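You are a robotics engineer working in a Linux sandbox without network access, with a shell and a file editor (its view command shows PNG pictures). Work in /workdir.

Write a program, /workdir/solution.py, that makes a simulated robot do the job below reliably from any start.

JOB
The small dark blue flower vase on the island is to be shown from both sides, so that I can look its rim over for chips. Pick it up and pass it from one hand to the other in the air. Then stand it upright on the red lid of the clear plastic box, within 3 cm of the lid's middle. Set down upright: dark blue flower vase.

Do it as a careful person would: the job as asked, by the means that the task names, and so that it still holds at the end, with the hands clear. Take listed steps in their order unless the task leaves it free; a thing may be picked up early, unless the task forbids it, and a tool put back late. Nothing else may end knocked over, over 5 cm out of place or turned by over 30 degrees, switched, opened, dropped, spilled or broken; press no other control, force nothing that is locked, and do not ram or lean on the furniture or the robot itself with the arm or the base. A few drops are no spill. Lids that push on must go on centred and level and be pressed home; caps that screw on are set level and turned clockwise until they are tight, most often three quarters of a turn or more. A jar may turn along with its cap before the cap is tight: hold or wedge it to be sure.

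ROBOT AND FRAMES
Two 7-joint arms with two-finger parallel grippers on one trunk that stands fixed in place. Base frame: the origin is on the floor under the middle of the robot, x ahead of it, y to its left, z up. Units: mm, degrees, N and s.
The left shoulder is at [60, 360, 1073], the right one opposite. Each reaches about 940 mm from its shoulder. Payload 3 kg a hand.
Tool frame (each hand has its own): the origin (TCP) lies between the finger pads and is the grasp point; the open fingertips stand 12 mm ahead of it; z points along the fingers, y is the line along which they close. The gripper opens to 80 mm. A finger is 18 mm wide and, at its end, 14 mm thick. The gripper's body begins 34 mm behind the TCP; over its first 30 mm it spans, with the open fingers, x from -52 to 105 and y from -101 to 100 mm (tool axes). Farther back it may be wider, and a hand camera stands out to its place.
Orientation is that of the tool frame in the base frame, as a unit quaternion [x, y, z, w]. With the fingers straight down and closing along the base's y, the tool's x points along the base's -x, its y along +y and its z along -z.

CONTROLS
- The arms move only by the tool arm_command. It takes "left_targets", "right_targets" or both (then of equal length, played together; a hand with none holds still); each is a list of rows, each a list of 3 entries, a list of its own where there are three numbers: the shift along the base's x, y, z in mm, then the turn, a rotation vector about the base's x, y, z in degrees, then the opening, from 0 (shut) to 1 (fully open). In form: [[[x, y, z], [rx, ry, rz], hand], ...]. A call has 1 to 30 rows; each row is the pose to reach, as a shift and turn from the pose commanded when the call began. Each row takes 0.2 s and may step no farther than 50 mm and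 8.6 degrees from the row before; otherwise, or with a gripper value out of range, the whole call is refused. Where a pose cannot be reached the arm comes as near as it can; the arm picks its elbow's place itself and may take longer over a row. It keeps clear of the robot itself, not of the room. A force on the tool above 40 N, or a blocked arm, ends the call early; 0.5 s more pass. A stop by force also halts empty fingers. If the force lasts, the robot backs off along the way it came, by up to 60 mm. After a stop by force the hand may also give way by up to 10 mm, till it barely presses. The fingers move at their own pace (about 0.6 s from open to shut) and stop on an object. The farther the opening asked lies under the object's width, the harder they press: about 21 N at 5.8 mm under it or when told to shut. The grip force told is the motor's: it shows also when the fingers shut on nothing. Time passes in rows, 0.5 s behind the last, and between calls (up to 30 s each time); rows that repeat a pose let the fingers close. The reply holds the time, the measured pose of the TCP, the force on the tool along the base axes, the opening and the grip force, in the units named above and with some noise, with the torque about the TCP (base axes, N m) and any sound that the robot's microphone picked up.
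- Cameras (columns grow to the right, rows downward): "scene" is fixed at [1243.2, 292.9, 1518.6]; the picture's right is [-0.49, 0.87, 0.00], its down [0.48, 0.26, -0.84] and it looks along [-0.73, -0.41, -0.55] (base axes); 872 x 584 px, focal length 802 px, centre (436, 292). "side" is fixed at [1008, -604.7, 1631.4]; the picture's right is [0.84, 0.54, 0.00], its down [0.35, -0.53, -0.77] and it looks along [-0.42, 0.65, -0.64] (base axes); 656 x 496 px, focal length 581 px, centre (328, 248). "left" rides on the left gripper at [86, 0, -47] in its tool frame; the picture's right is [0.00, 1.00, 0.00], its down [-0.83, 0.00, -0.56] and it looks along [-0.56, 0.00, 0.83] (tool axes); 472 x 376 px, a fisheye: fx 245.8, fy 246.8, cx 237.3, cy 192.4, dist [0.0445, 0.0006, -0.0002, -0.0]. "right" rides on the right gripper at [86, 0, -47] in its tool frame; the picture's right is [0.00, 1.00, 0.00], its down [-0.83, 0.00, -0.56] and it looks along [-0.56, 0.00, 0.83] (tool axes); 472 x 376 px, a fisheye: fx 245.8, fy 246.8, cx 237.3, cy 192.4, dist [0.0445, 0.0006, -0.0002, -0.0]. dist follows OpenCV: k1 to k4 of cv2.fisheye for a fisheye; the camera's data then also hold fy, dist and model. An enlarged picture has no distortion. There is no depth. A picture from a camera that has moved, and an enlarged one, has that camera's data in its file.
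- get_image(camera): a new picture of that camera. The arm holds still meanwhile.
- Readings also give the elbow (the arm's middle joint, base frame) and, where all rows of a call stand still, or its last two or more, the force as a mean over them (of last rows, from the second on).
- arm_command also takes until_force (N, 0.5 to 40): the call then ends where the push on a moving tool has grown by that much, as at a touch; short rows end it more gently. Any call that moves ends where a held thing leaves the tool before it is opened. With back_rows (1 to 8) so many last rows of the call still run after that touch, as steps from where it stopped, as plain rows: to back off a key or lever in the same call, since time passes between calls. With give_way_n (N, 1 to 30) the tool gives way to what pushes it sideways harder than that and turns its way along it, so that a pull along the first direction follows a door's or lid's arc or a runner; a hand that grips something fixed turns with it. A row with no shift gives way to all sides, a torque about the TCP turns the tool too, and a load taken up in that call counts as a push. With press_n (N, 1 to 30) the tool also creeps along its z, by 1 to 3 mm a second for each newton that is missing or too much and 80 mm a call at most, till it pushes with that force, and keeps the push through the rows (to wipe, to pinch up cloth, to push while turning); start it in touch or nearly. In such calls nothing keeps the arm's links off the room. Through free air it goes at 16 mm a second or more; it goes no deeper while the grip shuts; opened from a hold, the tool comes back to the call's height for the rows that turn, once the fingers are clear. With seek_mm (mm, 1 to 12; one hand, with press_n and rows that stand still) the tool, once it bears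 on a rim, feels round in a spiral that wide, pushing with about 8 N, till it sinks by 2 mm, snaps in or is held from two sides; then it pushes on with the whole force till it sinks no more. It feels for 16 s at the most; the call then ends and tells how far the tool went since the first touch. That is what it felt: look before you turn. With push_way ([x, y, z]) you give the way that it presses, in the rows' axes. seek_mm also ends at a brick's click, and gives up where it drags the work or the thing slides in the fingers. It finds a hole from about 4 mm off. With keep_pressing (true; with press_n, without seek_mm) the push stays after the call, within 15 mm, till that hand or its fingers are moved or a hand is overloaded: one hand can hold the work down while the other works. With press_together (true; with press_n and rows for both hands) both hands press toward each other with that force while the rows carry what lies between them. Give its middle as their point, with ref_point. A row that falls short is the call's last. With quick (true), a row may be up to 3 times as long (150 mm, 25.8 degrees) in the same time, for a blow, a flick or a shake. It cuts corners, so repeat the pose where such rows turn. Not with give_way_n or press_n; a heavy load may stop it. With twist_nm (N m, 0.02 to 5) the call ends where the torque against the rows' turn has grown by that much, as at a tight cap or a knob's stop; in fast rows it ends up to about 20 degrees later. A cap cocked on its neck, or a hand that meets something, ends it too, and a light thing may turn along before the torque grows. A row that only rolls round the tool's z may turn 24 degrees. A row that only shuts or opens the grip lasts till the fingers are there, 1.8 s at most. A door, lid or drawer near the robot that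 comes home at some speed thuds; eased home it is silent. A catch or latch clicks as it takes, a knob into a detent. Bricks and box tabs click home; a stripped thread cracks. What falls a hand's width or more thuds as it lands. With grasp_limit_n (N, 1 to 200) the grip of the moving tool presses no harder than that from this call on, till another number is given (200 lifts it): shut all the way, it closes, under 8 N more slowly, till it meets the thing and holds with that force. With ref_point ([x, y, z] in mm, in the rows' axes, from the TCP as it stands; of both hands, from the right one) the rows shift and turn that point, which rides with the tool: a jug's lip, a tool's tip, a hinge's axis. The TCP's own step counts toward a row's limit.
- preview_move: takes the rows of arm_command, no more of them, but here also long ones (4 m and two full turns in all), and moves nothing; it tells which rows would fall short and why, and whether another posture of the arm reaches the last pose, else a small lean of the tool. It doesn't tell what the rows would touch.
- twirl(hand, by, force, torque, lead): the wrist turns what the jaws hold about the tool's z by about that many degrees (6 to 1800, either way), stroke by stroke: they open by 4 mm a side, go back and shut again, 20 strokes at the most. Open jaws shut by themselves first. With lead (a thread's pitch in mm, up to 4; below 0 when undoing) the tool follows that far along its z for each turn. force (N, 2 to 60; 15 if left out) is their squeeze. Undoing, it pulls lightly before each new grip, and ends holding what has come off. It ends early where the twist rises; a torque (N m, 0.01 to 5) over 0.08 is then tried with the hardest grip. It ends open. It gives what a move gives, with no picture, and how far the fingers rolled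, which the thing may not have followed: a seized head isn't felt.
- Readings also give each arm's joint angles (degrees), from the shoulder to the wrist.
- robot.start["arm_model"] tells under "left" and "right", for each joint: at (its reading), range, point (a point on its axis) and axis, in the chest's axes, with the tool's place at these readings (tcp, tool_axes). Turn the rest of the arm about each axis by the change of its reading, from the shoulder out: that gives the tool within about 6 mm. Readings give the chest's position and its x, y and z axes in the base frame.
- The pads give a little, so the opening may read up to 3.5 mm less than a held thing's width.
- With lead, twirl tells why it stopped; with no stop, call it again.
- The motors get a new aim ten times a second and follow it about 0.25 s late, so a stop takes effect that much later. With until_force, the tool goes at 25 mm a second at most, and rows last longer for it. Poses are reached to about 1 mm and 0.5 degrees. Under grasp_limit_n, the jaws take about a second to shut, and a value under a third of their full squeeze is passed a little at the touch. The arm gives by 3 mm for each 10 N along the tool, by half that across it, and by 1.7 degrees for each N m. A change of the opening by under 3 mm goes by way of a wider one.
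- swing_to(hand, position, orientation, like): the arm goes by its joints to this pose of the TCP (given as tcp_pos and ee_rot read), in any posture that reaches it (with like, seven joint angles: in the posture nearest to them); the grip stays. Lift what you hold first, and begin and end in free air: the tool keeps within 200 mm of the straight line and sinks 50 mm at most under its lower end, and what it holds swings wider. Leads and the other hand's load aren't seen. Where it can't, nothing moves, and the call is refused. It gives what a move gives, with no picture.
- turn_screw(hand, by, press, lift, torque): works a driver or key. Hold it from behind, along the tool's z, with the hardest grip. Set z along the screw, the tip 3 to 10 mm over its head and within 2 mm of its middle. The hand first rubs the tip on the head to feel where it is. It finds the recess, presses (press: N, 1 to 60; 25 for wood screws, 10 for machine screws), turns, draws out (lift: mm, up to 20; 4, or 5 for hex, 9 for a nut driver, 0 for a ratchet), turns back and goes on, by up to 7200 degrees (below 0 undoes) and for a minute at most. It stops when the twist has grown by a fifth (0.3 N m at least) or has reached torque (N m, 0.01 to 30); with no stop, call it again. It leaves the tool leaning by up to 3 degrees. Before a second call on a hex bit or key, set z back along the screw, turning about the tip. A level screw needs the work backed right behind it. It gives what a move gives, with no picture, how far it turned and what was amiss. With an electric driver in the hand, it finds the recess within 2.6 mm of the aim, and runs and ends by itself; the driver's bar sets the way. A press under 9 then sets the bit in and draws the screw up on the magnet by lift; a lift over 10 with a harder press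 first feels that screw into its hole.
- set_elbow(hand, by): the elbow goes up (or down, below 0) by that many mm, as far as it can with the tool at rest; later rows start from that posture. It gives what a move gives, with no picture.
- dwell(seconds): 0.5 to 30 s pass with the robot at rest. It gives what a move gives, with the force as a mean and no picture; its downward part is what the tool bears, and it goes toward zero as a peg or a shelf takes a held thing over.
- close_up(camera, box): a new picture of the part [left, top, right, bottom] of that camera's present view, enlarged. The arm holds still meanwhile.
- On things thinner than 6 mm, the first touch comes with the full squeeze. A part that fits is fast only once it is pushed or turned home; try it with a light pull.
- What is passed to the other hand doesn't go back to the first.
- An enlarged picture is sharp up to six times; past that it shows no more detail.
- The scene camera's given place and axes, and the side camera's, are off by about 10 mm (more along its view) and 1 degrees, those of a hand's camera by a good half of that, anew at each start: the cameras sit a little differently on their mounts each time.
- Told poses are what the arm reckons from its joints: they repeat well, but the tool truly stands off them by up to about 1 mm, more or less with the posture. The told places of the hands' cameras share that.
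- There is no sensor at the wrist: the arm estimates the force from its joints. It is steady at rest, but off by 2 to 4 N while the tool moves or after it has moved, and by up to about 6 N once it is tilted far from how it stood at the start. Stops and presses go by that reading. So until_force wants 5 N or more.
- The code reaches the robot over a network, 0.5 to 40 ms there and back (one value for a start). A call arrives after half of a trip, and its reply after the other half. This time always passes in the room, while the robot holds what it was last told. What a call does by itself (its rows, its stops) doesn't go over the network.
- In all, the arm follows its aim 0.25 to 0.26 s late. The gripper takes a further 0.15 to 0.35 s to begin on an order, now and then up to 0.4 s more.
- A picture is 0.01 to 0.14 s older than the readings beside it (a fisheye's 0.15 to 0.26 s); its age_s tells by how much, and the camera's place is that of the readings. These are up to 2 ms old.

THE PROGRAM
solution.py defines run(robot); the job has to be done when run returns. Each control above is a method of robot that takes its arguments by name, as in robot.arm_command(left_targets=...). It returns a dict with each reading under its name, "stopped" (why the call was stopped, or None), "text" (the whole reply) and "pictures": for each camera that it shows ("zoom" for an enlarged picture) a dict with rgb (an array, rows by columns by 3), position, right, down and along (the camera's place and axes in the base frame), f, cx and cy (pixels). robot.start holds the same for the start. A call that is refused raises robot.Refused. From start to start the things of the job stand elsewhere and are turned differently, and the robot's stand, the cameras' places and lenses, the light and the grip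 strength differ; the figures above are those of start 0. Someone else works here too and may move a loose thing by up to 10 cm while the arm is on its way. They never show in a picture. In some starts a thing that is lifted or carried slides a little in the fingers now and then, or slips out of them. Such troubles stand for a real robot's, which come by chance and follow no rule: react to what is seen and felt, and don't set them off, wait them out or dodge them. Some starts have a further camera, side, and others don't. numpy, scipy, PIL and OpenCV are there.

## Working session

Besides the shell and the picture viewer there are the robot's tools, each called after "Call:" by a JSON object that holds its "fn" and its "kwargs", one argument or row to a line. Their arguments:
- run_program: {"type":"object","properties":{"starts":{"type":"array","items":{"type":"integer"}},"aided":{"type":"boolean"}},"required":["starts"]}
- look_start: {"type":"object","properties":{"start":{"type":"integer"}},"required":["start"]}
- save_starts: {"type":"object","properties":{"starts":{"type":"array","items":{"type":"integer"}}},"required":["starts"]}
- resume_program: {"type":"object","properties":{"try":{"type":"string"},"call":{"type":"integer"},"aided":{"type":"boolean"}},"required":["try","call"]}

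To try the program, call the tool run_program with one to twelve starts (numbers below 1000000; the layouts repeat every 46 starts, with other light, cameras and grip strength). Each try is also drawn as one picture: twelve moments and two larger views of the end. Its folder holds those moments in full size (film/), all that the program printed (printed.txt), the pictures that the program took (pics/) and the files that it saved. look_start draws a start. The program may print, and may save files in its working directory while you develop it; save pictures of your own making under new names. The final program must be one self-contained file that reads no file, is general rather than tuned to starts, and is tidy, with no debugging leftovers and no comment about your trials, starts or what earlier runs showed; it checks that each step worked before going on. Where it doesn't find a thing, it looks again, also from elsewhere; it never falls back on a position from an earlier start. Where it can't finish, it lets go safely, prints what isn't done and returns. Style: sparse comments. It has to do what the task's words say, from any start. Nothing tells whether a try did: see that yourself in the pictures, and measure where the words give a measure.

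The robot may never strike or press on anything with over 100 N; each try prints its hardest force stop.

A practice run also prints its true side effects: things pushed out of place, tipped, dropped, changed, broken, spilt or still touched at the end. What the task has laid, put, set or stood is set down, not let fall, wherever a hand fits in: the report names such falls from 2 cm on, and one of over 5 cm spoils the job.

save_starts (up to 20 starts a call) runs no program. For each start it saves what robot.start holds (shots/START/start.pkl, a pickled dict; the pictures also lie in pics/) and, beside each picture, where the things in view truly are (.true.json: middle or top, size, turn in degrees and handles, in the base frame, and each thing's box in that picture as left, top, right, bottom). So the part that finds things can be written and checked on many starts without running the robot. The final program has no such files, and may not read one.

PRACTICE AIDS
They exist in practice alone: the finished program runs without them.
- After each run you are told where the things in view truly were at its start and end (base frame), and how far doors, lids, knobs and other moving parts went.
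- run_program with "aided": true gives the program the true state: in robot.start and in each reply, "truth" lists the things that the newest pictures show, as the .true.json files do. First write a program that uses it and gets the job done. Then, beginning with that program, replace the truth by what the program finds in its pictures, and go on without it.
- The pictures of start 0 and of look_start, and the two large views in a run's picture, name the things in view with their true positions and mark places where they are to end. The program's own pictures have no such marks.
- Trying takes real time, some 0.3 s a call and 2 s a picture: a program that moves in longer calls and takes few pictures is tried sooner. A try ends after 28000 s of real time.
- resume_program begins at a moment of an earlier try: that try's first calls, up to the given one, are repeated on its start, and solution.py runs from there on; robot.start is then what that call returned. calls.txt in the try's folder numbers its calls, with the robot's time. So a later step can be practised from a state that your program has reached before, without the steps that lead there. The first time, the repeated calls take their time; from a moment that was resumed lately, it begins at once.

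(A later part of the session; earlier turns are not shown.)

```bash
cd /workdir && cat dev/build.sh && dev/build.sh && wc solution.py && awk 'length>110' solution.py | wc -l && python3 -m pyflakes solution.py; sed -n 1,420p solution.py
```

```text
#!/bin/bash
cd /workdir; cat dev/p1.py dev/p2.py > dev/final.py
cat dev/final.py "$@" > solution.py; python3 -c "import ast;ast.parse(open('solution.py').read())"; python3 -c "import solution"
 1116  5936 51801 solution.py
0
"""Pass the dark blue vase from the left hand to the right and stand it on the red lid."""
from collections import namedtuple
from contextlib import suppress
from itertools import chain, islice, product

import cv2
import numpy as np
from scipy.optimize import least_squares
from scipy.spatial.transform import Rotation

ORIGIN, UP = np.zeros(3), np.array([0.0, 0.0, 1.0])
HANDS = ("left", "right")
SIDE = {"left": 1, "right": -1}

PROFILE = [(0, 22), (30, 30), (85, 12.5), (115, 14.5)]  # vase: height, radius
BELLY, WAIST, NECK, RIM = 30, 90, 97, 115               # heights on the vase
BORE = 12.5
LYING = 100                                             # tilt of a vase on its side
LID_HALF = np.array([82, 49])
LID_TOP, LID_SEAT = 68, 64.5                            # above the counter
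THING_HEIGHT = 90                                       # allowed for other things on the counter
VASE_DOUBT = (30, 30, 1, 0.3, 0.3, 40)
HELD_DOUBT = (3, 3, 10, 3, 3, 0.1)
LID_DOUBT = (30, 30, 1.5, 0.1, 0.1, 40)


# ---------------------------------------------------------------- geometry

def unit(v):
    return v / np.linalg.norm(v, axis=-1, keepdims=True)


def turn(vector):
    return Rotation.from_rotvec(vector).as_matrix()


def yaw(degrees):
    return turn(UP * np.radians(degrees))


def pitch(degrees):
    return turn([0, np.radians(degrees), 0])


def lying(heading):
    return yaw(heading) @ pitch(LYING)


def span(a, b):
    return np.linalg.norm((a - b)[..., :2], axis=-1)


class Pose(namedtuple("Pose", "p R")):
    def __call__(self, points):
        return points @ self.R.T + self.p

    def __mul__(self, other):
        return Pose(self(other.p), self.R @ other.R)

    def local(self, points):
        return (points - self.p) @ self.R

    def inverse(self):
        return Pose(-self.p @ self.R, self.R.T)

    def moved(self, shift):
        return Pose(self.p + shift, self.R)

    @property
    def z(self):
        return self.R[:, 2]

    @property
    def tilt(self):
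        return np.degrees(np.arccos(np.clip(self.R[2, 2], -1, 1)))


def heading_of(pose):
    """The yaw of a frame that was pitched and then yawed."""
    return np.degrees(np.arctan2(-pose.R[0, 1], pose.R[1, 1]))


def hand_boxes(width):
    """The hand as boxes in its tool frame: fingertips, links, body, plug, wrist, camera."""
    w = width / 2
    fingers = [[(-9, s * a, z0), (9, s * b, z1)]
               for a, b, z0, z1 in ((w, w + 15, -8, 11), (w + 4, w + 27, -36, -8)) for s in (1, -1)]
    rest = [[(-28, -101, -100), (28, 101, -34)], [(-52, -17, -80), (-20, 17, -34)],
            [(-46, -46, -230), (46, 46, -100)], [(20, -20, -75), (105, 20, -34)]]
    return np.sort(np.array(fingers + rest, float), axis=1)


def ring(radius, z, count=40):
    a = np.arange(count) * 2 * np.pi / count
    return np.stack([radius * np.cos(a), radius * np.sin(a), np.full(count, z)], 1)


def rounded(half, corner, z):
    arc = ring(corner, z, 32)
    return arc + np.sign(np.round(arc, 6) + 1e-9) * [*(half - corner), 0]


def corners(*ranges):
    return np.array(list(product(*ranges)), float)


def plan_grid(middle, half, cell):
    x, y = np.meshgrid(*[np.arange(-h, h, cell) for h in half], indexing="ij")
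    return middle + np.stack([x, y, 0 * x], -1)


# ------------------------------------------------------------------ vision

# Convex parts about the origin, a loop that shows inside the outline, and
# a picture tone in which the thing is darker than what is behind it.
Shape = namedtuple("Shape", "parts loop tone")

RINGS = [ring(r, z - BELLY) for z, r in PROFILE]
VASE = Shape([np.vstack(RINGS[:3]), np.vstack(RINGS[2:])], ring(BORE, RIM - BELLY), "warm")
LID = Shape([np.vstack([rounded(LID_HALF, 27, z) for z in (-17, 0)])]
            + [corners((s * 82, s * 84), (-25, 25), (-25, -8)) for s in (1, -1)], None, "pale")


def pads(width):
    a = np.linspace(0, np.pi, 9)
    side = np.vstack([np.stack([9 * np.cos(a), 2.8 + 9 * np.sin(a)], 1), [[-9, -6.4], [9, -6.4]]])
    return Shape([np.vstack([np.insert(side, 1, s * (width / 2 + t), 1) for t in (0.3, 10.2)])
                  for s in (1, -1)], None, "bright")


class View:
    """A hand camera's picture, with where both hands were when it was taken."""

    def __init__(self, picture, hand, tools, widths):
        self.picture, self.tool, self.width = picture, tools[hand], widths[hand]
        self.covers = [(tools[h], hand_boxes(widths[h])[:-1 if h == hand else None]) for h in HANDS]
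        self.rgb = picture["rgb"].astype(np.float32)
        red, green, blue = cv2.split(self.rgb)
        warmth = np.log((red + 8) / (blue + 8))
        self.tones = {"bright": np.log(self.rgb.max(-1) + 8),
                      "warm": np.log(red + 8) + 3 * np.clip(warmth - np.median(warmth), -0.35, 0.15),
                      "pale": np.minimum(np.log((green + 4) / (red + 4)), 0)}
        self.scale = np.array([picture["f"], picture["fy"]])
        self.centre = np.array([picture["cx"], picture["cy"]])
        self.mounted(np.zeros(6), masked=False)

    def mounted(self, error, masked=True):
        axes = np.stack([self.picture[k] for k in ("right", "down", "along")], 1)
        self.eye = self.picture["position"] + axes @ error[:3]
        self.R = axes @ turn(error[3:])
        self.depth = self.hand_depth() if masked else None
        return self

    def bend(self, angle):
        return angle * np.polyval([*self.picture["dist"][::-1], 1], angle * angle)

    def hand_depth(self):
        """Distance to the hands for every second pixel; 0 outside the lens's circle."""
        rows, columns = self.rgb.shape[:2]
        m = (np.stack(np.meshgrid(np.arange(0, columns, 2), np.arange(0, rows, 2)), -1)
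             - self.centre + 1e-3) / self.scale
        table = np.linspace(0, 1.5, 100)
        angle = np.interp(np.linalg.norm(m, axis=-1), self.bend(table), table)
        rays = np.dstack([unit(m) * np.sin(angle)[..., None], np.cos(angle)]) @ self.R.T
        depth = np.where(angle < 1.05, 1e4, 0)
        for tool, boxes in self.covers:
            eye = tool.local(self.eye)[:, None, None]
            slope = 1 / (np.moveaxis(rays @ tool.R, -1, 0) + 1e-9)
            for low, high in boxes[..., None, None]:
                a, b = (low - 1 - eye) * slope, (high + 1 - eye) * slope
                near, far = np.minimum(a, b).max(0), np.maximum(a, b).min(0)
                depth = np.where((0 < near) & (near < far), np.minimum(depth, near), depth)
        return depth.astype(np.float32)

    def project(self, points):
        d = (points - self.eye) @ self.R
        r = np.hypot(d[..., 0], d[..., 1]) + 1e-9
        angle = np.minimum(np.arctan2(r, d[..., 2]), 1.5)
        return d[..., :2] * (self.bend(angle) / r)[..., None] * self.scale + self.centre

    def sample(self, image, points):
        """The image at a 2-d array of points; nan where they are out of sight."""
        uv = self.project(points).astype(np.float32)
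        values = cv2.remap(image, uv, None, cv2.INTER_LINEAR, borderValue=(np.nan,) * 4)
        if self.depth is not None:
            depth = cv2.remap(self.depth, uv / 2, None, cv2.INTER_NEAREST)
            values[depth < np.linalg.norm(points - self.eye, axis=-1)] = np.nan
        return values

    def pixel(self, point):
        return np.linalg.norm(point - self.eye) / self.scale[0]


def outline(eye, shape, pose, step):
    """Points on the shape's outline as seen from eye, and their outward normals."""
    look = unit(pose.p - eye)
    across = unit(np.cross(look, np.eye(3)[np.argmin(abs(look))]))
    basis = np.stack([across, np.cross(look, across), look], 1)

    def flat(points):
        d = (points - eye) @ basis
        return d[:, :2] * np.linalg.norm(pose.p - eye) / np.maximum(d[:, 2:], 1)

    parts = [pose(p) for p in shape.parts]
    if shape.loop is not None and unit(eye - pose(shape.loop[0])) @ pose.z > 0.3:
        parts.append(pose(shape.loop))
    hulls = [p[cv2.convexHull(flat(p).astype(np.float32), returnPoints=False).ravel()] for p in parts]
    points, normals = [], []
    for i, hull in enumerate(hulls):
        edge = np.roll(hull, -1, 0) - hull
        length = np.r_[0, np.cumsum(np.linalg.norm(flat(hull + edge) - flat(hull), axis=1))]
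        t = np.arange(step / 2, length[-1], step)
        k = np.searchsorted(length, t) - 1
        x = hull[k] + edge[k] * ((t - length[k]) / np.diff(length)[k])[:, None]
        keep = np.ones(len(x), bool)
        for j, other in enumerate(hulls):
            if j != i and i < len(shape.parts):
                e, d = unit(flat(np.roll(other, -1, 0)) - flat(other)), flat(x)[:, None] - flat(other)
                keep &= (e[:, 0] * d[..., 1] - e[:, 1] * d[..., 0]).min(1) < -0.2
        points.append(x[keep])
        normals.append(unit(np.cross(edge[k], x - eye))[keep])
    return np.vstack(points), np.vstack(normals)


def peak(a, b, c):
    return np.clip((a - c) / np.minimum(2 * (a + c - 2 * b), -1e-6), -1, 1)


def match(view, shape, pose, reach, step=2.5):
    """Outline points in sight, their normals, the offset of the edge next to each and its weight."""
    points, normals = outline(view.eye, shape, pose, step)
    pixel = view.pixel(pose.p)
    gap = max(reach / 12, pixel / 2)
    k, n = max(2, round(max(2 * pixel, reach / 2, 1.5) / gap)), max(2, int(np.ceil(reach / gap)))
    s = np.arange(-n - k, n + k + 1) * gap
    across = np.exp(view.sample(view.tones[shape.tone], points[:, None] + s[:, None] * normals[:, None]))
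    seen = np.isfinite(across).all(1)
    weights = np.exp(-0.5 * (np.arange(1, k + 1) / (0.6 * k)) ** 2)
    windows = np.lib.stride_tricks.sliding_window_view(across, 2 * k + 1, 1)[seen]
    outer, inner = windows[..., k + 1:] @ weights, windows[..., :k] @ weights[::-1]
    rise = (outer - inner) / (outer + inner).mean(1, keepdims=True)
    s = s[k:-k]
    j = np.clip((rise * np.exp(-0.5 * (s / reach) ** 2)).argmax(1), 1, 2 * n - 1)
    i = np.arange(len(j))
    offset = s[j] + gap * peak(rise[i, j - 1], rise[i, j], rise[i, j + 1])
    trust = np.clip(rise[i, j] / 0.3, 0, 1) / np.hypot(1, 3 * offset / max(reach, 2 * pixel))
    return points[seen], normals[seen], offset, trust / max(pixel, 0.7)


def contrast(views, shape, pose, shifts=np.zeros((1, 3)), band=1.5):
    """For each shift of the pose, how well its outline shows: -1 to 1, near 0 where it is out of sight."""
    total, count = 0.0, 0.2
    for view in views:
        points, normals = outline(view.eye, shape, pose, 2 * band)
        width = max(band, 1.3 * view.pixel(pose.p))
        inner, outer = [sum(view.sample(view.tones[shape.tone], points + s * normals + shifts[:, None])
                            for s in (side * width, side * width * 2)) / 2 for side in (-1, 1)]
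        rise = np.clip((outer - inner) / 0.6, -1, 1)
        total, count = total + np.nan_to_num(rise).mean(1), count + np.isfinite(rise).mean(1)
    return total / count


def fit(views, shape, pose, doubt, pivot):
    """Move the pose onto the edges; doubt is along x, y, z (mm) and about them (degrees) at the pivot."""
    stiffness = 5 / np.r_[doubt[:3], np.radians(doubt[3:])]
    x, now, pivot = np.zeros(6), pose, pose(pivot)
    for reach in (4, 4, 3, 3, 2, 2):
        rows, wanted = [np.diag(stiffness)], [-stiffness * x]
        for view in views:
            points, normals, offset, trust = match(view, shape, now, reach)
            rows.append(np.hstack([normals, np.cross(points - pivot - x[:3], normals)]) * trust[:, None])
            wanted.append(offset * trust)
        x += np.linalg.lstsq(np.vstack(rows), np.concatenate(wanted), rcond=None)[0]
        now = Pose(pivot + x[:3], turn(x[3:])) * pose.moved(-pivot)
    return now


def best(scored):
    return max(scored, key=lambda pair: pair[1], default=(None, 0))


def search(views, shape, guesses, within, doubt, pivot=ORIGIN):
    """The pose near one of the guesses that fits the pictures best, and its contrast."""
    shifts = corners(*[np.arange(-w, w + 1, 5) for w in within])
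    rough = []
    for guess in guesses:
        score = contrast(views, shape, guess, shifts, band=3.5)
        rough.append((guess.moved(shifts[score.argmax()]), score.max()))
    rough.sort(key=lambda r: -r[1])
    fine = [fit(views, shape, pose, doubt, pivot) for pose, _ in rough[:4]]
    return best((pose, contrast(views, shape, pose)[0]) for pose in fine)


def search_vase(views, guesses, within, doubt=VASE_DOUBT, pivot=ORIGIN):
    """The vase has to be both bluer and darker than what is round it."""
    vase, blue = search(views, VASE, guesses, within, doubt, pivot)
    return vase, min(blue, contrast(views, VASE._replace(tone="bright"), vase)[0] + 0.2)


def grain(view, grid):
    level = np.log(np.nan_to_num(view.sample(view.rgb, grid).mean(-1)) + 10)
    return cv2.GaussianBlur(level, (0, 0), 0.8) - cv2.GaussianBlur(level, (0, 0), 5)


def parallax(views, height):
    """Camera turn and counter height from the counter's grain in two views a step apart in y."""
    grid = plan_grid(np.r_[(views[0].eye + views[1].eye)[:2] / 2 + [250, 0], height], (350, 400), 2.0)
    a, b = [grain(view, grid) for view in views]
    pairs = []
    for i, j in product(range(20, a.shape[0] - 20, 12), range(36, a.shape[1] - 36, 12)):
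        m = cv2.matchTemplate(b[i - 16:i + 17, j - 32:j + 33], a[i - 12:i + 13, j - 12:j + 13],
                              cv2.TM_CCOEFF_NORMED)
        k, n = np.unravel_index(m.argmax(), m.shape)
        if m[k, n] > 0.7 and 0 < k < 8 and 0 < n < 40:
            shift = np.array([k - 4 + peak(*m[k - 1:k + 2, n]), n - 20 + peak(*m[k, n - 1:n + 2]), 0])
            pairs.append([grid[i, j], grid[i, j] + 2 * shift])
    if len(pairs) < 40:
        return None
    pairs = np.array(pairs)
    shifts = pairs[:, 1, 1] - pairs[:, 0, 1]
    usual = shifts[np.argmax((abs(shifts[:, None] - shifts) < 2).sum(1))]
    pairs = pairs[abs(shifts - usual) < 4]

    def miss(x):
        hits = []
        for k, view in enumerate(views):
            rays = (pairs[:, k] - view.eye) @ view.R @ (view.R @ turn(x[:3])).T
            hits.append(view.eye + rays * (x[3] - view.eye[2]) / rays[:, 2:])
        return np.r_[(hits[0] - hits[1])[:, :2].ravel() / 0.3, x[:3] / 0.01]

    x = least_squares(miss, [0, 0, 0, height], loss="cauchy", x_scale=[0.01, 0.01, 0.01, 5]).x
    return x[:3], x[3], pairs[:, 0]


def mount_error(views, camera_turn):
    """Where the camera really sits, from where it sees its own finger pads."""
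    error = np.r_[0, 0, 0, camera_turn]
    side = np.arange(-12, 12.1, 1.5)
    shifts = corners(side, side, np.arange(-24, 24.1, 2))
    score = 0
    for view in views:
        points, normals = outline(view.mounted(error, masked=False).eye, pads(view.width), view.tool, 3)
        level = cv2.GaussianBlur(view.tones["bright"], (0, 0), 1.5)
        points = points - (shifts @ view.R.T)[:, None]
        rise = view.sample(level, points + 1.2 * normals) - view.sample(level, points - 1.2 * normals)
        score = score + np.clip(np.nan_to_num(rise), -0.3, 0.6).mean(1)
    error[:3] = shifts[score.argmax()]
    for reach in (2, 1.5, 1, 1):
        rows, wanted = [], []
        for view in views:
            view.mounted(error, masked=False)
            _, normals, offset, trust = match(view, pads(view.width), view.tool, reach, step=1.5)
            rows.append(-(normals @ view.R) * trust[:, None])
            wanted.append(offset * trust)
        error[:3] += np.linalg.lstsq(np.vstack(rows), np.concatenate(wanted), rcond=None)[0]
    return error


class Counter:
    """A plan of the counter top: its extent, the box and whatever else stands on it."""
    CELL = 4

    def __init__(self, height, bare_points):
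        self.height, self.bare_points = height, bare_points
        self.grid = plan_grid(np.array([800, 0, height]), (440, 680), self.CELL)
        self.spots = self.grid[::4, ::4].reshape(-1, 3)
        self.ever_bare = np.zeros(self.grid.shape[:2], bool)
        self.lid = self.to_edge = self.to_thing = None

    def cells(self, points):
        return np.round((points - self.grid[0, 0])[..., :2] / self.CELL).astype(np.int32)

    def at(self, layer, points):
        i = np.clip(self.cells(points), 0, np.array(layer.shape) - 1)
        return layer[i[..., 0], i[..., 1]]

    def distance(self, free):
        return cv2.distanceTransform(np.pad(free, 1).astype(np.uint8), cv2.DIST_L2, 5)[1:-1, 1:-1] * self.CELL

    def bare(self, view):
        """Where the view shows the counter's own colour and grain, and where it shows anything."""
        level = view.tones["bright"]
        fine = abs(cv2.GaussianBlur(level, (0, 0), 0.8) - cv2.GaussianBlur(level, (0, 0), 2.5))
        layers = np.dstack([np.log(cv2.GaussianBlur(view.rgb, (0, 0), 2.5) + 8),
                            np.log(cv2.GaussianBlur(fine, (0, 0), 3) + 1e-3)])
        d = view.sample(layers, self.grid) - np.nanmedian(view.sample(layers, self.bare_points[None])[0], 0)
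        colour = d[..., :3]
        return ((colour.mean(-1) > -0.4) & (np.ptp(colour, axis=-1) < 0.2) & (d[..., 3] > -0.9),
                np.isfinite(d[..., 0]))

    def chart_extent(self, views):
        for view in views:
            self.ever_bare |= self.bare(view)[0]
        solid = cv2.morphologyEx(self.ever_bare.astype(np.uint8), cv2.MORPH_OPEN, np.ones((9, 9)))
        self.to_edge = self.distance(cv2.morphologyEx(solid, cv2.MORPH_CLOSE, np.ones((3, 75))))

    def chart_things(self, views, vase):
        box = self.lid(corners((-84, 84), (-49, 49), (-LID_TOP, 0)))
        bare, odd = False, False
        for view in views:
            known = np.zeros(self.ever_bare.shape, np.uint8)
            for points in (box, vase(np.vstack(RINGS))):
                rays = points - view.eye
                cells = self.cells(view.eye + rays * (self.height - view.eye[2]) / rays[:, 2:])
                cv2.fillConvexPoly(known, cv2.convexHull(cells[:, ::-1].copy()), 1)
            empty, seen = self.bare(view)
            bare, odd = bare | empty, odd | (seen & (cv2.dilate(known, np.ones((9, 9))) == 0))
        things = (odd & ~bare & (self.to_edge > 30) & (self.to_box(self.grid) > 60)).astype(np.uint8)
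        self.to_thing = self.distance(cv2.morphologyEx(things, cv2.MORPH_OPEN, np.ones((5, 5))) == 0)

    def dark_spots(self, views, tone, height, radius, count):
        """Places that high over the counter that look darker than what is round them at that radius."""
        grid = self.grid[::2, ::2] + height * UP
        total, weight = 0.0, 0.3
        for view in views:
            level = cv2.GaussianBlur(np.exp(view.tones[tone]), (0, 0), 2)
            level = np.minimum(level / np.nanmedian(view.sample(level, self.bare_points[None])), 1)
            ray = unit(grid - view.eye)
            u = unit(np.cross(ray, UP))
            inner, outer = [np.sort([view.sample(level, grid + a * u + b * np.cross(ray, u))
python3.13: No module named pyflakes
```

```bash
cd /workdir && sed -n 420,780p solution.py
```

```text
            inner, outer = [np.sort([view.sample(level, grid + a * u + b * np.cross(ray, u))
                                     for a, b, _ in ring(r, 0, 8)], 0) for r in (radius / 3, radius)]
            rise = outer[2:4].mean(0) - inner[:7].mean(0)
            total, weight = total + np.nan_to_num(rise), weight + np.isfinite(rise)
        score = (total / weight * (self.at(self.to_edge, grid) > 15)).astype(np.float32)
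        tops = (score == cv2.dilate(score, np.ones((9, 9)))) & (score > 0.05)
        return grid[tops][np.argsort(-score[tops])[:count]]

    def find_lid(self, views):
        spots = self.dark_spots(views, "pale", LID_TOP - 8, 105, 3)
        return best(search(views, LID, [Pose(spot + 8 * UP, yaw(a)) for a in range(0, 180, 15)],
                           (40, 40, 0), LID_DOUBT) for spot in spots)

    def find_vase(self, views, near):
        spots = list(self.dark_spots(views, "warm", BELLY, 45, 5))
        spots += [self.lid(np.array([x, 0, LID_SEAT - LID_TOP + BELLY])) for x in (-40, 40)]
        turns = [np.eye(3)] + [lying(a) for a in range(0, 360, 20)]
        found = [search_vase(views, [Pose(spot, R) for R in turns], (40, 40, 0)) for spot in spots]
        return best((vase, score - max(span(vase.p, near) - 250, 0) / 2000) for vase, score in found)

    def to_box(self, points):
        d = self.lid.local(points)
        d = np.concatenate([abs(d[..., :2]) - [84, 49], d[..., 2:]], -1)
        return np.linalg.norm(np.maximum(d, 0), axis=-1) + np.minimum(d.max(-1), 0)

    def clearance(self, points):
        """How far the points are from the box and the other things."""
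        things = np.maximum(self.at(self.to_thing, points) - 15, points[:, 2] - self.height - THING_HEIGHT)
        return min(things.min(), self.to_box(points).min())

    def free_spots(self, point, cost, count):
        """Indices of spots some way apart, with room round them and near the point, the best first."""
        spots = self.spots
        cost = (cost + 0.3 * span(spots, point) + np.maximum(220 - self.at(self.to_edge, spots), 0)
                + 4 * np.maximum(110 - self.at(self.to_edge, spots), 0)
                + 4 * np.maximum(150 - self.to_box(spots), 0)
                + 4 * np.maximum(120 - self.at(self.to_thing, spots), 0))
        for _ in range(count):
            i = cost.argmin()
            cost[span(spots, spots[i]) < 45] = np.inf
            yield i

    def follow_lid(self, views):
        lid, score = search(views, LID, [self.lid], (0, 0, 0), LID_DOUBT)
        if score < 0.6:
            guesses = [self.lid.moved(shift) for shift in corners((-80, 0, 80), (-80, 0, 80), [0])]
            moved, better = search(views, LID, guesses, (40, 40, 0), LID_DOUBT)
            if better > score + 0.15:
                lid, score = moved, better
        if score > 0.5:
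            self.lid = Pose(np.r_[lid.p[:2], self.height + LID_TOP], yaw(heading_of(lid)))

    def support(self, point):
        """The height of what lies under the point."""
        on_lid = (abs(self.lid.local(point)[:2]) < LID_HALF).all()
        return self.lid.p[2] - LID_TOP + LID_SEAT if on_lid else self.height


# ------------------------------------------------------------------ motion

class Setback(Exception):
    """A step didn't work; the job goes on from where things now are."""


class Stuck(Exception):
    """The job can't be finished."""


def aim(heading, dip):
    """Tool axes for fingers that point to the heading and dip below level, camera on top."""
    return yaw(heading) @ pitch(dip) @ np.array([[0, 0, 1], [0, -1, 0], [1, 0, 0]])


def backed(tool, back, up=0):
    return tool.moved(up * UP - back * tool.z)


def grasp_at(height, dip, spin=0, roll=0, short=0):
    """A tool pose in the vase's frame."""
    return backed(Pose((height - BELLY) * UP, aim(roll, dip) @ yaw(spin)), short)


def centred(grasp):
    """The grasp once the closing fingers have drawn the vase to their middle."""
    closing = grasp.R[:, 1]
    return grasp.moved(-(grasp.p @ closing) * closing)


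def path(start, waypoints, step, degrees=7):
    poses = []
    for a, b in zip([start, *waypoints], waypoints):
        spin = Rotation.from_matrix(b.R @ a.R.T).as_rotvec()
        n = max(np.linalg.norm(b.p - a.p) / step, np.degrees(np.linalg.norm(spin)) / degrees, 1)
        n = int(np.ceil(n - 1e-6))
        poses += [Pose(a.p + (b.p - a.p) * k / n, turn(spin * k / n) @ a.R) for k in range(1, n + 1)]
    return poses


def swept(start, waypoints):
    """The first leg takes the wrist straight there; the TCP's own line may leave the arm's reach."""
    wrists = path(start * WRIST, [waypoints[0] * WRIST], 400, 20)
    return [pose * WRIST.inverse() for pose in wrists] + list(waypoints[1:])


def lowest(vase):
    return vase(VASE_POINTS)[:, 2].min()


def raised(vase, level):
    return vase.moved((level - lowest(vase)) * UP)


def upright(vase):
    axis = np.cross(vase.z, UP) + 1e-9
    return Pose(vase.p, turn(unit(axis) * np.radians(vase.tilt)) @ vase.R)


def radius_at(height):
    return np.interp(height, *zip(*PROFILE))


def surface(boxes):
    points = [corners(*[np.linspace(a, b, int((b - a) / 25) + 2) for a, b in zip(*box)]) for box in boxes]
    return np.vstack([p[((p == box[0]) | (p == box[1])).any(1)] for p, box in zip(points, boxes)])


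VASE_POINTS = np.vstack([ring(radius_at(z), z - BELLY, 16) for z in (0, BELLY, 58, 85, RIM)])
NECK_POINT = (NECK - BELLY) * UP
HAND_POINTS = surface(hand_boxes(80))
LOOKING_DOWN = aim(180, 90)
WRIST = Pose(-210 * UP, np.eye(3))
WRIST_OFFSET, ARM_LENGTH = 88, 716


class Arms:
    def __init__(self, robot):
        self.robot, self.state = robot, dict(robot.start)
        self.opening = dict.fromkeys(HANDS, 1.0)
        self.mount = dict.fromkeys(HANDS, np.zeros(6))
        chest = Pose(np.array(self.state["chest position"]), np.array(self.state["chest axes"]).T)
        self.shoulder = {h: chest(np.array(self.state["arm_model"][h]["point"][1])) for h in HANDS}

    def call(self, name, **arguments):
        reply = getattr(self.robot, name)(**arguments)
        self.state.update(reply)
        return reply

    def tool(self, hand):
        return Pose(np.array(self.state[f"{hand}_tcp_pos"], float),
                    Rotation.from_quat(self.state[f"{hand}_ee_rot"]).as_matrix())

    def width(self, hand):
        return self.state[f"{hand}_grip_width"]

    def holds(self, hand):
        return self.opening[hand] == 0 and self.width(hand) > 15

    def rows(self, hand, poses):
        now = self.tool(hand)
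        turns = [Rotation.from_matrix(pose.R @ now.R.T).as_rotvec(degrees=True) for pose in poses]
        return {f"{hand}_targets": [[(pose.p - now.p).tolist(), spin.tolist(), self.opening[hand]]
                                    for pose, spin in zip(poses, turns)]}

    def command(self, hand, poses, **options):
        return self.call("arm_command", **self.rows(hand, poses), **options)["stopped"]

    def stretch(self, hand, tool):
        """The least distance from the shoulder to the wrist's joint."""
        x, y, z = (tool * WRIST).local(self.shoulder[hand])
        return np.hypot(np.hypot(x, y) - WRIST_OFFSET, z)

    def drawn_in(self, hand, tool):
        while self.stretch(hand, tool) > ARM_LENGTH - 15:
            tool = tool.moved(unit(self.shoulder[hand] - tool.p) * [5, 5, 0])
        return tool

    def at_ease(self, hand, tool):
        """Whether, with the elbow up, the wrist keeps off its stops and its dead point."""
        wrist, shoulder = (tool * WRIST).p, self.shoulder[hand]
        rise = np.arctan2(wrist[2] - shoulder[2], span(wrist, shoulder))
        dip = np.degrees(np.arccos(min(self.stretch(hand, tool) / ARM_LENGTH, 1)) - rise) + 8
        forearm = aim(self.bearing(hand, wrist), dip)
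        roll, bend, twist = Rotation.from_matrix(forearm.T @ tool.R).as_euler("ZYZ", degrees=True)
        return abs(roll) > 30 and bend > 25 and abs((SIDE[hand] * twist - 45) % 360 - 180) > 24

    def reaches(self, hand, waypoints):
        now = self.tool(hand)
        if (max(self.stretch(hand, tool) for tool in waypoints) > ARM_LENGTH
                or not all(self.at_ease(hand, tool) for tool in path(now, swept(now, waypoints), 400, 10))):
            return False
        poses = path(now, swept(now, waypoints), 400, 60)
        try:
            return "every row is in reach" in self.robot.preview_move(**self.rows(hand, poses))["text"]
        except self.robot.Refused:
            return False

    def way(self, hand, waypoints):
        """The waypoints, where need be led in by the middle of the wrist's turning range, or None."""
        ends = [self.tool(hand).p, waypoints[0].p]
        near = min(ends, key=lambda p: span(p, self.shoulder[hand]))
        middle = Pose(np.r_[near[:2], max(p[2] for p in ends)],
                      aim(self.bearing(hand, near) + 135 * SIDE[hand], 90))
        return next((way for way in (waypoints, [middle, *waypoints]) if self.reaches(hand, way)), None)

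    def travel(self, hand, goal, **options):
        self.move(hand, *self.way(hand, [goal]) or [goal], **options)

    def unwind(self, hand, goal):
        """An arm that has wound itself up or isn't at the goal swings there in its first posture."""
        first = self.robot.start[f"{hand}_joint angles"]
        wound = abs(np.subtract(self.state[f"{hand}_joint angles"], first)).max() > 90
        if wound or np.linalg.norm(self.tool(hand).p - goal.p) > 80:
            with suppress(self.robot.Refused):
                self.call("swing_to", hand=hand, position=goal.p.tolist(), like=first,
                          orientation=Rotation.from_matrix(goal.R).as_quat().tolist())

    def move(self, hand, *waypoints, step=40, slack=6, **options):
        rest = swept(self.tool(hand), waypoints)
        while rest:
            poses = path(self.tool(hand), rest, step)
            stopped = self.command(hand, poses[:30], **options)
            if stopped:
                raise Setback(f"the {hand} hand was stopped: {stopped}")
            if np.linalg.norm(self.tool(hand).p - poses[:30][-1].p) > slack:
                raise Setback(f"the {hand} hand fell short")
            rest = poses[30:]

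    def grip(self, hand, width):
        self.opening[hand] = min(width / 80, 1.0)
        self.command(hand, [self.tool(hand)] * 3)

    def release(self, hand, steps=(3.3, 6.6, 10, 15, 80)):
        """Open by steps, so that the pads don't drag what they held."""
        width = self.width(hand)
        for step in steps:
            self.grip(hand, width + step)

    def look(self, *hands):
        self.call("dwell", seconds=0.5)
        views = []
        for hand in hands:
            picture = self.call("get_image", camera=hand)["pictures"][hand]
            view = View(picture, hand, {h: self.tool(h) for h in HANDS}, {h: self.width(h) for h in HANDS})
            views.append(view.mounted(self.mount[hand]))
        return views

    def bearing(self, hand, points):
        d = points - self.shoulder[hand]
        return np.degrees(np.arctan2(d[..., 1], d[..., 0]))

    def headings(self, hand, point):
        """Headings across the forearm; pointed along it, a level hand has its wrist on the counter."""
        return [self.bearing(hand, point) - SIDE[hand] * a for a in (40, 50, 32, 60, 25, 72)]


# ----------------------------------------------------------------- the job

Meeting = namedtuple("Meeting", "spot headings")
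Plan = namedtuple("Plan", "hand vase grasp route meeting", defaults=[None])

GIVING, FINGER_GAP = 94, 24  # one hand holds just over the waist, the other under it
HIGHEST_HOLD = RIM - 7
GIVING_GRASP, TAKING_GRASP = grasp_at(GIVING, 8), grasp_at(GIVING - FINGER_GAP, 5)
STANDING_GRASPS = [grasp_at(NECK, dip) for dip in (8, 35, 60)]
FAR_GRASPS = [grasp_at(NECK, 8, short=7).moved([0, aside, 0]) for aside in (0, -11, 11, -22, 22)]
RAISING_GRASPS = [grasp_at(WAIST, dip, spin, short=2)
                  for dip, spin in ((8, 0), (25, 180), (45, 180), (25, 0))]
FETCHING_GRASPS = [grasp_at(BELLY, dip, spin, roll, short=8) for roll in (0, -12, 12, -24, 24)
                   for dip in (-10, -25, 5, -40, 15, -55) for spin in (0, 180)]
CARRY_HEIGHT, PASS_HEIGHT = 25, 56
CEILINGS = (50, 135)  # routes that stay low come first: the vase stays upright after a short fall
SLIDE_ROOM = 22


class Job:
    def __init__(self, robot):
        self.arms = Arms(robot)
        self.counter = self.vase = None
        self.in_hand, self.seen_width = {}, {}
        self.passed = False

    def do(self):
        self.survey(self.calibrate())
        for _ in range(10):
            try:
                self.handle()
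            except Setback as setback:
                print(f"Looking again, as {setback}.")
            self.let_go()
            self.survey()
            if self.passed and self.stands_on_lid():
                return
        raise Stuck("it didn't work in ten attempts")

    def handle(self):
        plan = self.pick()
        self.carry(plan.hand, plan.route)
        if plan.vase.tilt > 45 > self.vase.tilt:
            self.straighten(plan.hand)
        if plan.meeting:
            self.pass_over(plan.meeting)
        if self.passed and self.vase.tilt < 45:
            self.place()

    def stands_on_lid(self):
        lid = self.counter.lid
        return self.vase.tilt < 10 and span(self.vase.p, lid.p) < 22 and lowest(self.vase) > lid.p[2] - 15

    # -- looking

    def calibrate(self):
        """Find how the hand cameras sit and how high the counter is; gives the views taken."""
        arms = self.arms
        for _ in range(3):
            views, heights, bare = [], [], []
            for hand in HANDS:
                arms.mount[hand] = np.zeros(6)
                pair = arms.look(hand)
                outward = SIDE[hand] if abs(arms.tool(hand).p[1]) < 420 else -SIDE[hand]
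                arms.move(hand, arms.tool(hand).moved([0, 80 * outward, 0]), slack=30)
                pair += arms.look(hand)
                found = parallax([view.mounted(np.zeros(6), masked=False) for view in pair],
                                 arms.shoulder[hand][2] - 170)
                if found:
                    arms.mount[hand] = mount_error(pair, found[0])
                    views += [view.mounted(arms.mount[hand]) for view in pair]
                    heights.append(found[1] + pair[0].eye[2] - pair[0].picture["position"][2])
                    bare.append(found[2])
            if len(heights) == 2 and np.ptp(heights) < 8:
                bare = np.vstack(bare)
                bare[:, 2] = np.mean(heights)
                self.counter = Counter(np.mean(heights), bare)
                return views
            for hand in HANDS:
                arms.move(hand, arms.tool(hand).moved([60, 0, 0]), slack=100)
        raise Stuck("the counter can't be made out")

    def hover(self, middle, apart):
        """Bring the hands high over the counter, to either side of the middle."""
        arms = self.arms
        for hand in sorted(HANDS, key=lambda h: SIDE[h] * (arms.tool(h).p[1] - middle[1])):
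            side = SIDE[hand]
            place = [np.clip(middle[0] - 150, 450, 700), side * np.clip(side * middle[1] + apart, -60, 600),
                     self.counter.height + 310]
            goal = arms.drawn_in(hand, Pose(np.array(place), LOOKING_DOWN))
            try:
                arms.move(hand, *arms.way(hand, [goal]) or [arms.tool(hand)], slack=80)
            except Setback as setback:
                print(f"Going on from here, as {setback}.")
            if arms.tool(hand).p[2] > self.counter.height + 230:
                arms.unwind(hand, goal)

    def survey(self, views=None):
        counter = self.counter
        middle = self.vase.p if self.vase else counter.grid.mean((0, 1))
        for shift in ((0, 0), (-100, -150), (-100, 150), (120, 0), (0, -300), (0, 300)):
            if not views:
                self.hover(middle + [*shift, 0], 230)
                views = self.arms.look(*HANDS)
            counter.chart_extent(views)
            lid, score = counter.find_lid(views)
```

```bash
cd /workdir && sed -n 780,1116p solution.py
```

```text
            lid, score = counter.find_lid(views)
            if score > 0.5:
                counter.lid = lid
            if counter.lid:
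                vase, score = counter.find_vase(views, middle + [*shift, 0])
                if score > 0.6:
                    self.vase = vase
                    counter.chart_things(views, vase)
                    return
            views = None
        raise Stuck("the vase can't be found" if counter.lid else "the red lid can't be found")

    def track(self, hand):
        """Look at the vase till it is seen at rest."""
        for _ in range(8):
            views, last = self.arms.look(hand), self.vase
            vase, score = search_vase(views, [last], (10, 10, 0))
            if score < 0.5 or span(vase.p, last.p) > 4:
                spins = (0,) if last.tilt < 45 else range(-40, 41, 20)
                guesses = [Pose(last.p + shift, yaw(spin) @ last.R) for spin in spins
                           for shift in corners(range(-100, 101, 50), range(-100, 101, 50), [0])]
                vase, score = best([(vase, score), search_vase(views, guesses, (25, 25, 0))])
            moved = np.linalg.norm(vase(NECK_POINT) - last(NECK_POINT))
            if score < (0.25 if moved < 6 else 0.4):
                raise Setback("the vase isn't seen where it was")
            self.vase = Pose(np.r_[vase.p[:2], last.p[2]],
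                             last.R if last.tilt < 45 else lying(heading_of(vase)))
            if moved < 4:
                self.counter.follow_lid(views)
                return
        raise Setback("the vase doesn't come to rest")

    def held(self, hand):
        if not self.arms.holds(hand):
            raise Setback(f"the vase isn't in the {hand} hand")
        self.vase = self.arms.tool(hand) * self.in_hand[hand]
        return self.vase

    def hold_height(self, hand):
        return self.in_hand[hand].inverse().p[2] + BELLY

    def sense_held(self, hand, swings=(0,)):
        """See how the vase sits in the fingers, where it may have slid or swung."""
        views = self.arms.look(*HANDS)
        tool, vase = self.arms.tool(hand), self.held(hand)
        guesses = [tool * Pose(ORIGIN, pitch(a)) * self.in_hand[hand] for a in swings]
        vase, score = search_vase(views, guesses, (0, 0, 25), HELD_DOUBT, vase.local(tool.p))
        if score > 0.3:
            self.in_hand[hand] = tool.inverse() * vase
        self.seen_width[hand] = self.arms.width(hand)
        return views

    # -- planning

    def roomy(self, tool, margin=4):
        points = tool(HAND_POINTS)
        return min(self.counter.clearance(points), points[:, 2].min() - self.counter.height) > margin

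    def clear(self, tools, margin=4):
        return all(self.roomy(tool, margin) for tool in path(tools[0], tools, 20, 15))

    def route(self, hand, vase, grasp, goal, ceiling, before=(), after=()):
        """Poses of the vase on a low, clear way to above the goal, or None."""
        counter, arms = self.counter, self.arms
        turns = [goal.R] if vase.tilt < 45 else [vase.R, goal.R]
        poses = path(vase, [Pose(np.r_[goal.p[:2], vase.p[2]], R) for R in turns], 15)
        level = max(lowest(vase), counter.support(vase.p) + CARRY_HEIGHT)
        route = [raised(vase, level)]

        def room(pose):
            return counter.clearance(pose(VASE_POINTS) - SLIDE_ROOM * UP)

        least = min(6, room(route[0]) - 0.5)
        for pose in poses:
            before_rise = level
            while room(raised(pose, level)) < least or not self.roomy(raised(pose, level) * grasp, 6):
                level += 4
                if level > counter.height + ceiling:
                    return None
            if level > before_rise:
                route.append(raised(route[-1], level))
            route.append(raised(pose, level))
            if arms.stretch(hand, route[-1] * grasp) > ARM_LENGTH:
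                return None
        checked = [pose * grasp for pose in route[::-1][::len(route) // 10 + 1][::-1]]
        return route if arms.reaches(hand, [*before, *checked, *after]) else None

    def resting(self, spot, R, height=0):
        return raised(Pose(spot, R), self.counter.height + height)

    def can_rest(self, hand):
        vase = self.resting(*self.held(hand))
        return (vase.tilt < 10 and self.counter.clearance(vase(VASE_POINTS)) > 20
                and self.roomy(vase * self.in_hand[hand].inverse()))

    def approach(self, vase, grasp):
        """The hand's stations on its way to the vase."""
        tool = vase * grasp
        level = np.hypot(*tool.z[:2]) if vase.tilt < 45 else 0
        return [backed(tool, 130, 70 + 60 * level), backed(tool, 90, 70 * level),
                backed(tool, 70, 10 * level), backed(tool, 38), tool]

    def retreat(self, hand, tool):
        back = backed(tool, 70)
        high = back.moved(max(self.counter.height + 260 - back.p[2], 0) * UP)
        return [backed(tool, 55, 10), self.arms.drawn_in(hand, high)]

    def way_to(self, hand, vase, grasp):
        stations = self.approach(vase, grasp)
        if self.arms.stretch(hand, stations[-1]) < ARM_LENGTH and self.clear(stations, 3):
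            return self.arms.way(hand, stations)

    def taking(self, meeting):
        """The right hand's poses: waiting, ready and round the vase."""
        tool = self.resting(meeting.spot, yaw(meeting.headings["right"]), PASS_HEIGHT) * TAKING_GRASP
        return [backed(tool, 190, 150), backed(tool, 70, 20), tool]

    def meetings(self):
        """Roomy places in reach of both hands, the best first."""
        counter, arms, spots = self.counter, self.arms, self.counter.spots
        options = [{h: skew - 83 * SIDE[h] for h in HANDS} for skew in (0, -7, 7, -14, 14)]
        costs = 4.0 * np.arange(len(options))[:, None] + 0.1 * span(spots, counter.lid.p)
        for (k, headings), hand in product(enumerate(options), HANDS):
            wrists = spots + 150 * UP - 210 * yaw(headings[hand])[:, 0]
            costs[k] += 4 * np.maximum(np.linalg.norm(wrists - arms.shoulder[hand], axis=1) - 755, 0)
            costs[k] += 10 * np.maximum(35 - SIDE[hand] * (arms.bearing(hand, spots) - headings[hand]), 0)
        for i in counter.free_spots(self.vase.p, costs.min(0), 12):
            meeting = Meeting(spots[i], options[costs[:, i].argmin()])
            tools = self.taking(meeting)
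            if self.clear(tools, 6) and arms.way("right", tools):
                yield meeting

    def spots_for(self, hand, point):
        """Roomy places near the point, in easy reach of the hand."""
        spots = self.counter.spots
        cost = 3 * np.maximum(span(spots, self.arms.shoulder[hand]) - 770, 0) + 0.7 * span(spots, point)
        return spots[list(self.counter.free_spots(point, cost, 6))]

    def standing_takes(self, hand, grasps):
        for grasp, heading in product(grasps, self.arms.headings(hand, self.vase.p)):
            vase = Pose(self.vase.p, yaw(heading))
            way = self.way_to(hand, vase, grasp)
            if way:
                yield vase, grasp, way

    def passing(self, ceiling):
        for vase, grasp, way in self.standing_takes("left", [GIVING_GRASP]):
            for meeting in self.meetings():
                goal = Pose(meeting.spot, yaw(meeting.headings["left"]))
                route = self.route("left", vase, grasp, goal, ceiling, way)
                if route:
                    yield Plan("left", vase, grasp, route, meeting)

    def shifting(self, hand, vase, grasp, way, goals, ceiling):
        hold = centred(grasp)
        for goal in goals:
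            if self.clear(self.approach(goal, hold)[2:], 3):
                after = [goal * hold, *self.retreat(hand, goal * hold)]
                route = self.route(hand, vase * grasp * hold.inverse(), hold, goal, ceiling, way, after)
                if route:
                    yield Plan(hand, vase, grasp, route)

    def bringing(self, hand, ceiling, grasps=STANDING_GRASPS):
        """Plans that stand the vase where the left hand can take it for the pass."""
        spots = [m.spot for m in islice(self.meetings(), 5) if span(m.spot, self.vase.p) > 30]
        goals = [self.resting(spot, yaw(a)) for spot in spots for a in self.arms.headings(hand, spot)]
        for take in self.standing_takes(hand, grasps):
            yield from self.shifting(hand, *take, goals, ceiling)

    def raising(self, hand, vase, ceiling):
        """Plans that stand the fallen vase up."""
        goals = [self.resting(spot, yaw(self.arms.bearing(hand, spot) - SIDE[hand] * a))
                 for spot in self.spots_for(hand, vase.p) for a in (75, -75, 55, -55, 100, -100)]
        for grasp in RAISING_GRASPS:
            way = self.way_to(hand, vase, grasp)
            if way:
                yield from self.shifting(hand, vase, grasp, way, goals, ceiling)

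    def fetching(self, hand, ceiling):
        """Plans that lay the fallen vase where it can be stood up."""
        vase = self.vase
        goals = [self.resting(spot, lying(heading_of(vase) + a))
                 for spot in self.spots_for(hand, vase.p) for a in (0, -45, 45, -90, 90)]
        takes = ((grasp, self.way_to(hand, vase, grasp)) for grasp in FETCHING_GRASPS)
        for grasp, way in islice((take for take in takes if take[1]), 4):
            for plan in self.shifting(hand, vase, grasp, way, goals, ceiling):
                if any(self.raising(hand, self.resting(*plan.route[-1]), CEILINGS[-1])):
                    yield plan

    def plan(self):
        """Once the vase has been passed over, only the right hand takes it."""
        hands = ["right"] if self.passed else HANDS
        if self.vase.tilt > 45:
            self.hover(self.vase.p - [150, 0, 0], 450)
            plans = [self.raising(hand, self.vase, ceiling) for ceiling, hand in product(CEILINGS, hands)]
            plans += [self.fetching(hand, ceiling) for ceiling, hand in product(CEILINGS, hands)]
        elif self.passed:
            plans = [(Plan("right", vase, grasp, [vase.moved(CARRY_HEIGHT * UP)])
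                      for vase, grasp, _ in self.standing_takes("right", STANDING_GRASPS))]
        else:
            plans = [source for ceiling in CEILINGS
                     for source in (self.passing(ceiling), *[self.bringing(hand, ceiling) for hand in hands])]
            plans += [self.bringing(hand, ceiling, FAR_GRASPS) for ceiling, hand in product(CEILINGS, hands)]
        for plan in chain(*plans):
            return plan
        raise Stuck("the vase is out of safe reach")

    # -- handling

    def pick(self):
        arms = self.arms
        for _ in range(5):
            plan = self.plan()
            hand, self.vase = plan.hand, plan.vase
            if plan.meeting:
                arms.travel("right", self.taking(plan.meeting)[0])
            for k in range(4):
                arms.travel(hand, self.approach(self.vase, plan.grasp)[k], step=(40, 25, 20, 15)[k])
                self.track(hand)
                if (span(self.vase(NECK_POINT), plan.vase(NECK_POINT)) > 15
                        or arms.stretch(hand, self.vase * plan.grasp) > ARM_LENGTH + 2):
                    arms.move(hand, backed(arms.tool(hand), 20 * k, 35 * k))
                    break
            else:
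                arms.move(hand, self.vase * plan.grasp, step=10, until_force=12)
                arms.grip(hand, 0)
                self.in_hand[hand], self.seen_width[hand] = centred(plan.grasp).inverse(), arms.width(hand)
                if abs(arms.width(hand) - 2 * radius_at(plan.grasp.p[2] + BELLY)) > 6:
                    arms.release(hand)
                    raise Setback("the fingers didn't close round the vase")
                return plan._replace(route=[self.vase.moved(plan.route[0].p - plan.vase.p), *plan.route[1:]])
        raise Setback("the vase keeps moving")

    def carry(self, hand, route):
        """Follow the route in short legs; a changed opening tells that the vase has slid."""
        for i in range(0, len(route), 4):
            leg = route[i:i + 4]
            if abs(self.arms.width(hand) - self.seen_width[hand]) > 0.9:
                self.sense_held(hand)
                leg = route[max(i - 1, 0):i + 4]
            if self.hold_height(hand) > HIGHEST_HOLD and self.can_rest(hand):
                raise Setback("the vase has slid to its rim")
            self.arms.move(hand, *[pose * self.in_hand[hand].inverse() for pose in leg], step=18)
            self.held(hand)

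    def straighten(self, hand):
        """The vase may have swung in the fingers while it was raised."""
        self.sense_held(hand, swings=range(-40, 41, 10))
        vase = self.held(hand)
        route = self.route(hand, vase, self.in_hand[hand].inverse(), upright(vase), CEILINGS[-1])
        self.carry(hand, route or [])

    def pass_over(self, meeting):
        arms = self.arms
        waiting, ready, _ = self.taking(meeting)
        arms.move("right", waiting, ready, step=30)
        level = self.counter.height + PASS_HEIGHT
        for _ in range(3):
            self.carry("left", [raised(self.held("left"), level)])
            self.sense_held("left")
            if lowest(self.held("left")) > level - 4:
                break
        vase, giving = self.held("left"), self.hold_height("left")
        if not GIVING - 12 < giving < HIGHEST_HOLD or vase.tilt > 8:
            raise Setback("the vase has shifted in the left hand")
        tool = Pose(vase((giving - FINGER_GAP - BELLY) * UP), ready.R)
        arms.move("right", backed(tool, 45), tool, step=12, until_force=12)
        self.in_hand["right"] = arms.tool("right").inverse() * self.held("left")
        arms.grip("right", 0)
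        self.held("left")
        if not 24 < arms.width("right") < 52:
            arms.release("right")
            raise Setback("the right hand didn't get hold of the vase")
        arms.release("left", steps=(3.3, 6.6))
        self.held("right")
        self.passed = True
        arms.grip("left", 80)
        arms.move("left", backed(arms.tool("left"), 60), backed(arms.tool("left"), 120, 50), step=30)

    def place(self):
        """Carry the vase over the middle of the lid and see that it is there."""
        arms, counter = self.arms, self.counter
        for _ in range(4):
            counter.follow_lid(self.sense_held("right"))
            vase, tool, lid = self.held("right"), arms.tool("right"), counter.lid
            if span(vase.p, lid.p) < 6 and vase.tilt < 4:
                return
            grasp = self.in_hand["right"].inverse()
            now = np.degrees(np.arctan2(tool.z[1], tool.z[0]))
            headings = sorted(arms.headings("right", lid.p), key=lambda heading: abs(heading - now))
            goals = [Pose(lid.p, yaw(heading - now) @ upright(vase).R) for heading in headings]
            route = next(filter(None, (self.route("right", vase, grasp, goal, CEILINGS[-1])
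                                       for goal in goals)), None)
            if not route:
                raise Setback("the right hand has no safe way to the lid")
            self.carry("right", route)

    def set_down(self, hand):
        """Lower the vase till its support is felt."""
        arms = self.arms
        vase = self.held(hand)
        gap = lowest(vase) - self.counter.support(vase.p)
        if gap > 7:
            tool = arms.tool(hand)
            arms.command(hand, path(tool, [tool.moved((7 - gap) * UP)], 5), until_force=9)
        pushes = [arms.call("dwell", seconds=0.5)[f"{hand}_contact_force"][2]]
        while len(pushes) < 18 and arms.holds(hand) and pushes[-1] < min(np.median(pushes) + 4.5, 12):
            arms.command(hand, [arms.tool(hand).moved(-1.5 * UP)] * 3)
            pushes.append(arms.state[f"{hand}_contact_force"][2])

    def let_go(self):
        """Set down what is held and draw back; an empty hand opens only once it is clear of the other."""
        arms = self.arms
        apart = np.linalg.norm(arms.tool("left").p - arms.tool("right").p) > 60
        for hand in sorted(HANDS, key=arms.holds, reverse=bool(apart)):
            if arms.holds(hand):
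                self.set_down(hand)
                arms.release(hand)
            tool = arms.tool(hand)
            if tool.p[2] < self.counter.height + 250:
                out, high = self.retreat(hand, tool)
                arms.command(hand, path(tool, [out], 15) + path(out, [high], 35))
            if arms.opening[hand] < 1:
                arms.grip(hand, 80)


def run(robot):
    job = Job(robot)
    try:
        job.do()
        print("Done: the vase went from hand to hand and stands on the lid.")
    except (Stuck, Setback, robot.Refused) as reason:
        missing = "standing the vase on the lid" if job.passed else "passing the vase over and placing it"
        print(f"Not done: {missing}, as {reason}.")
        if job.counter:
            with suppress(robot.Refused):
                job.let_go()
```

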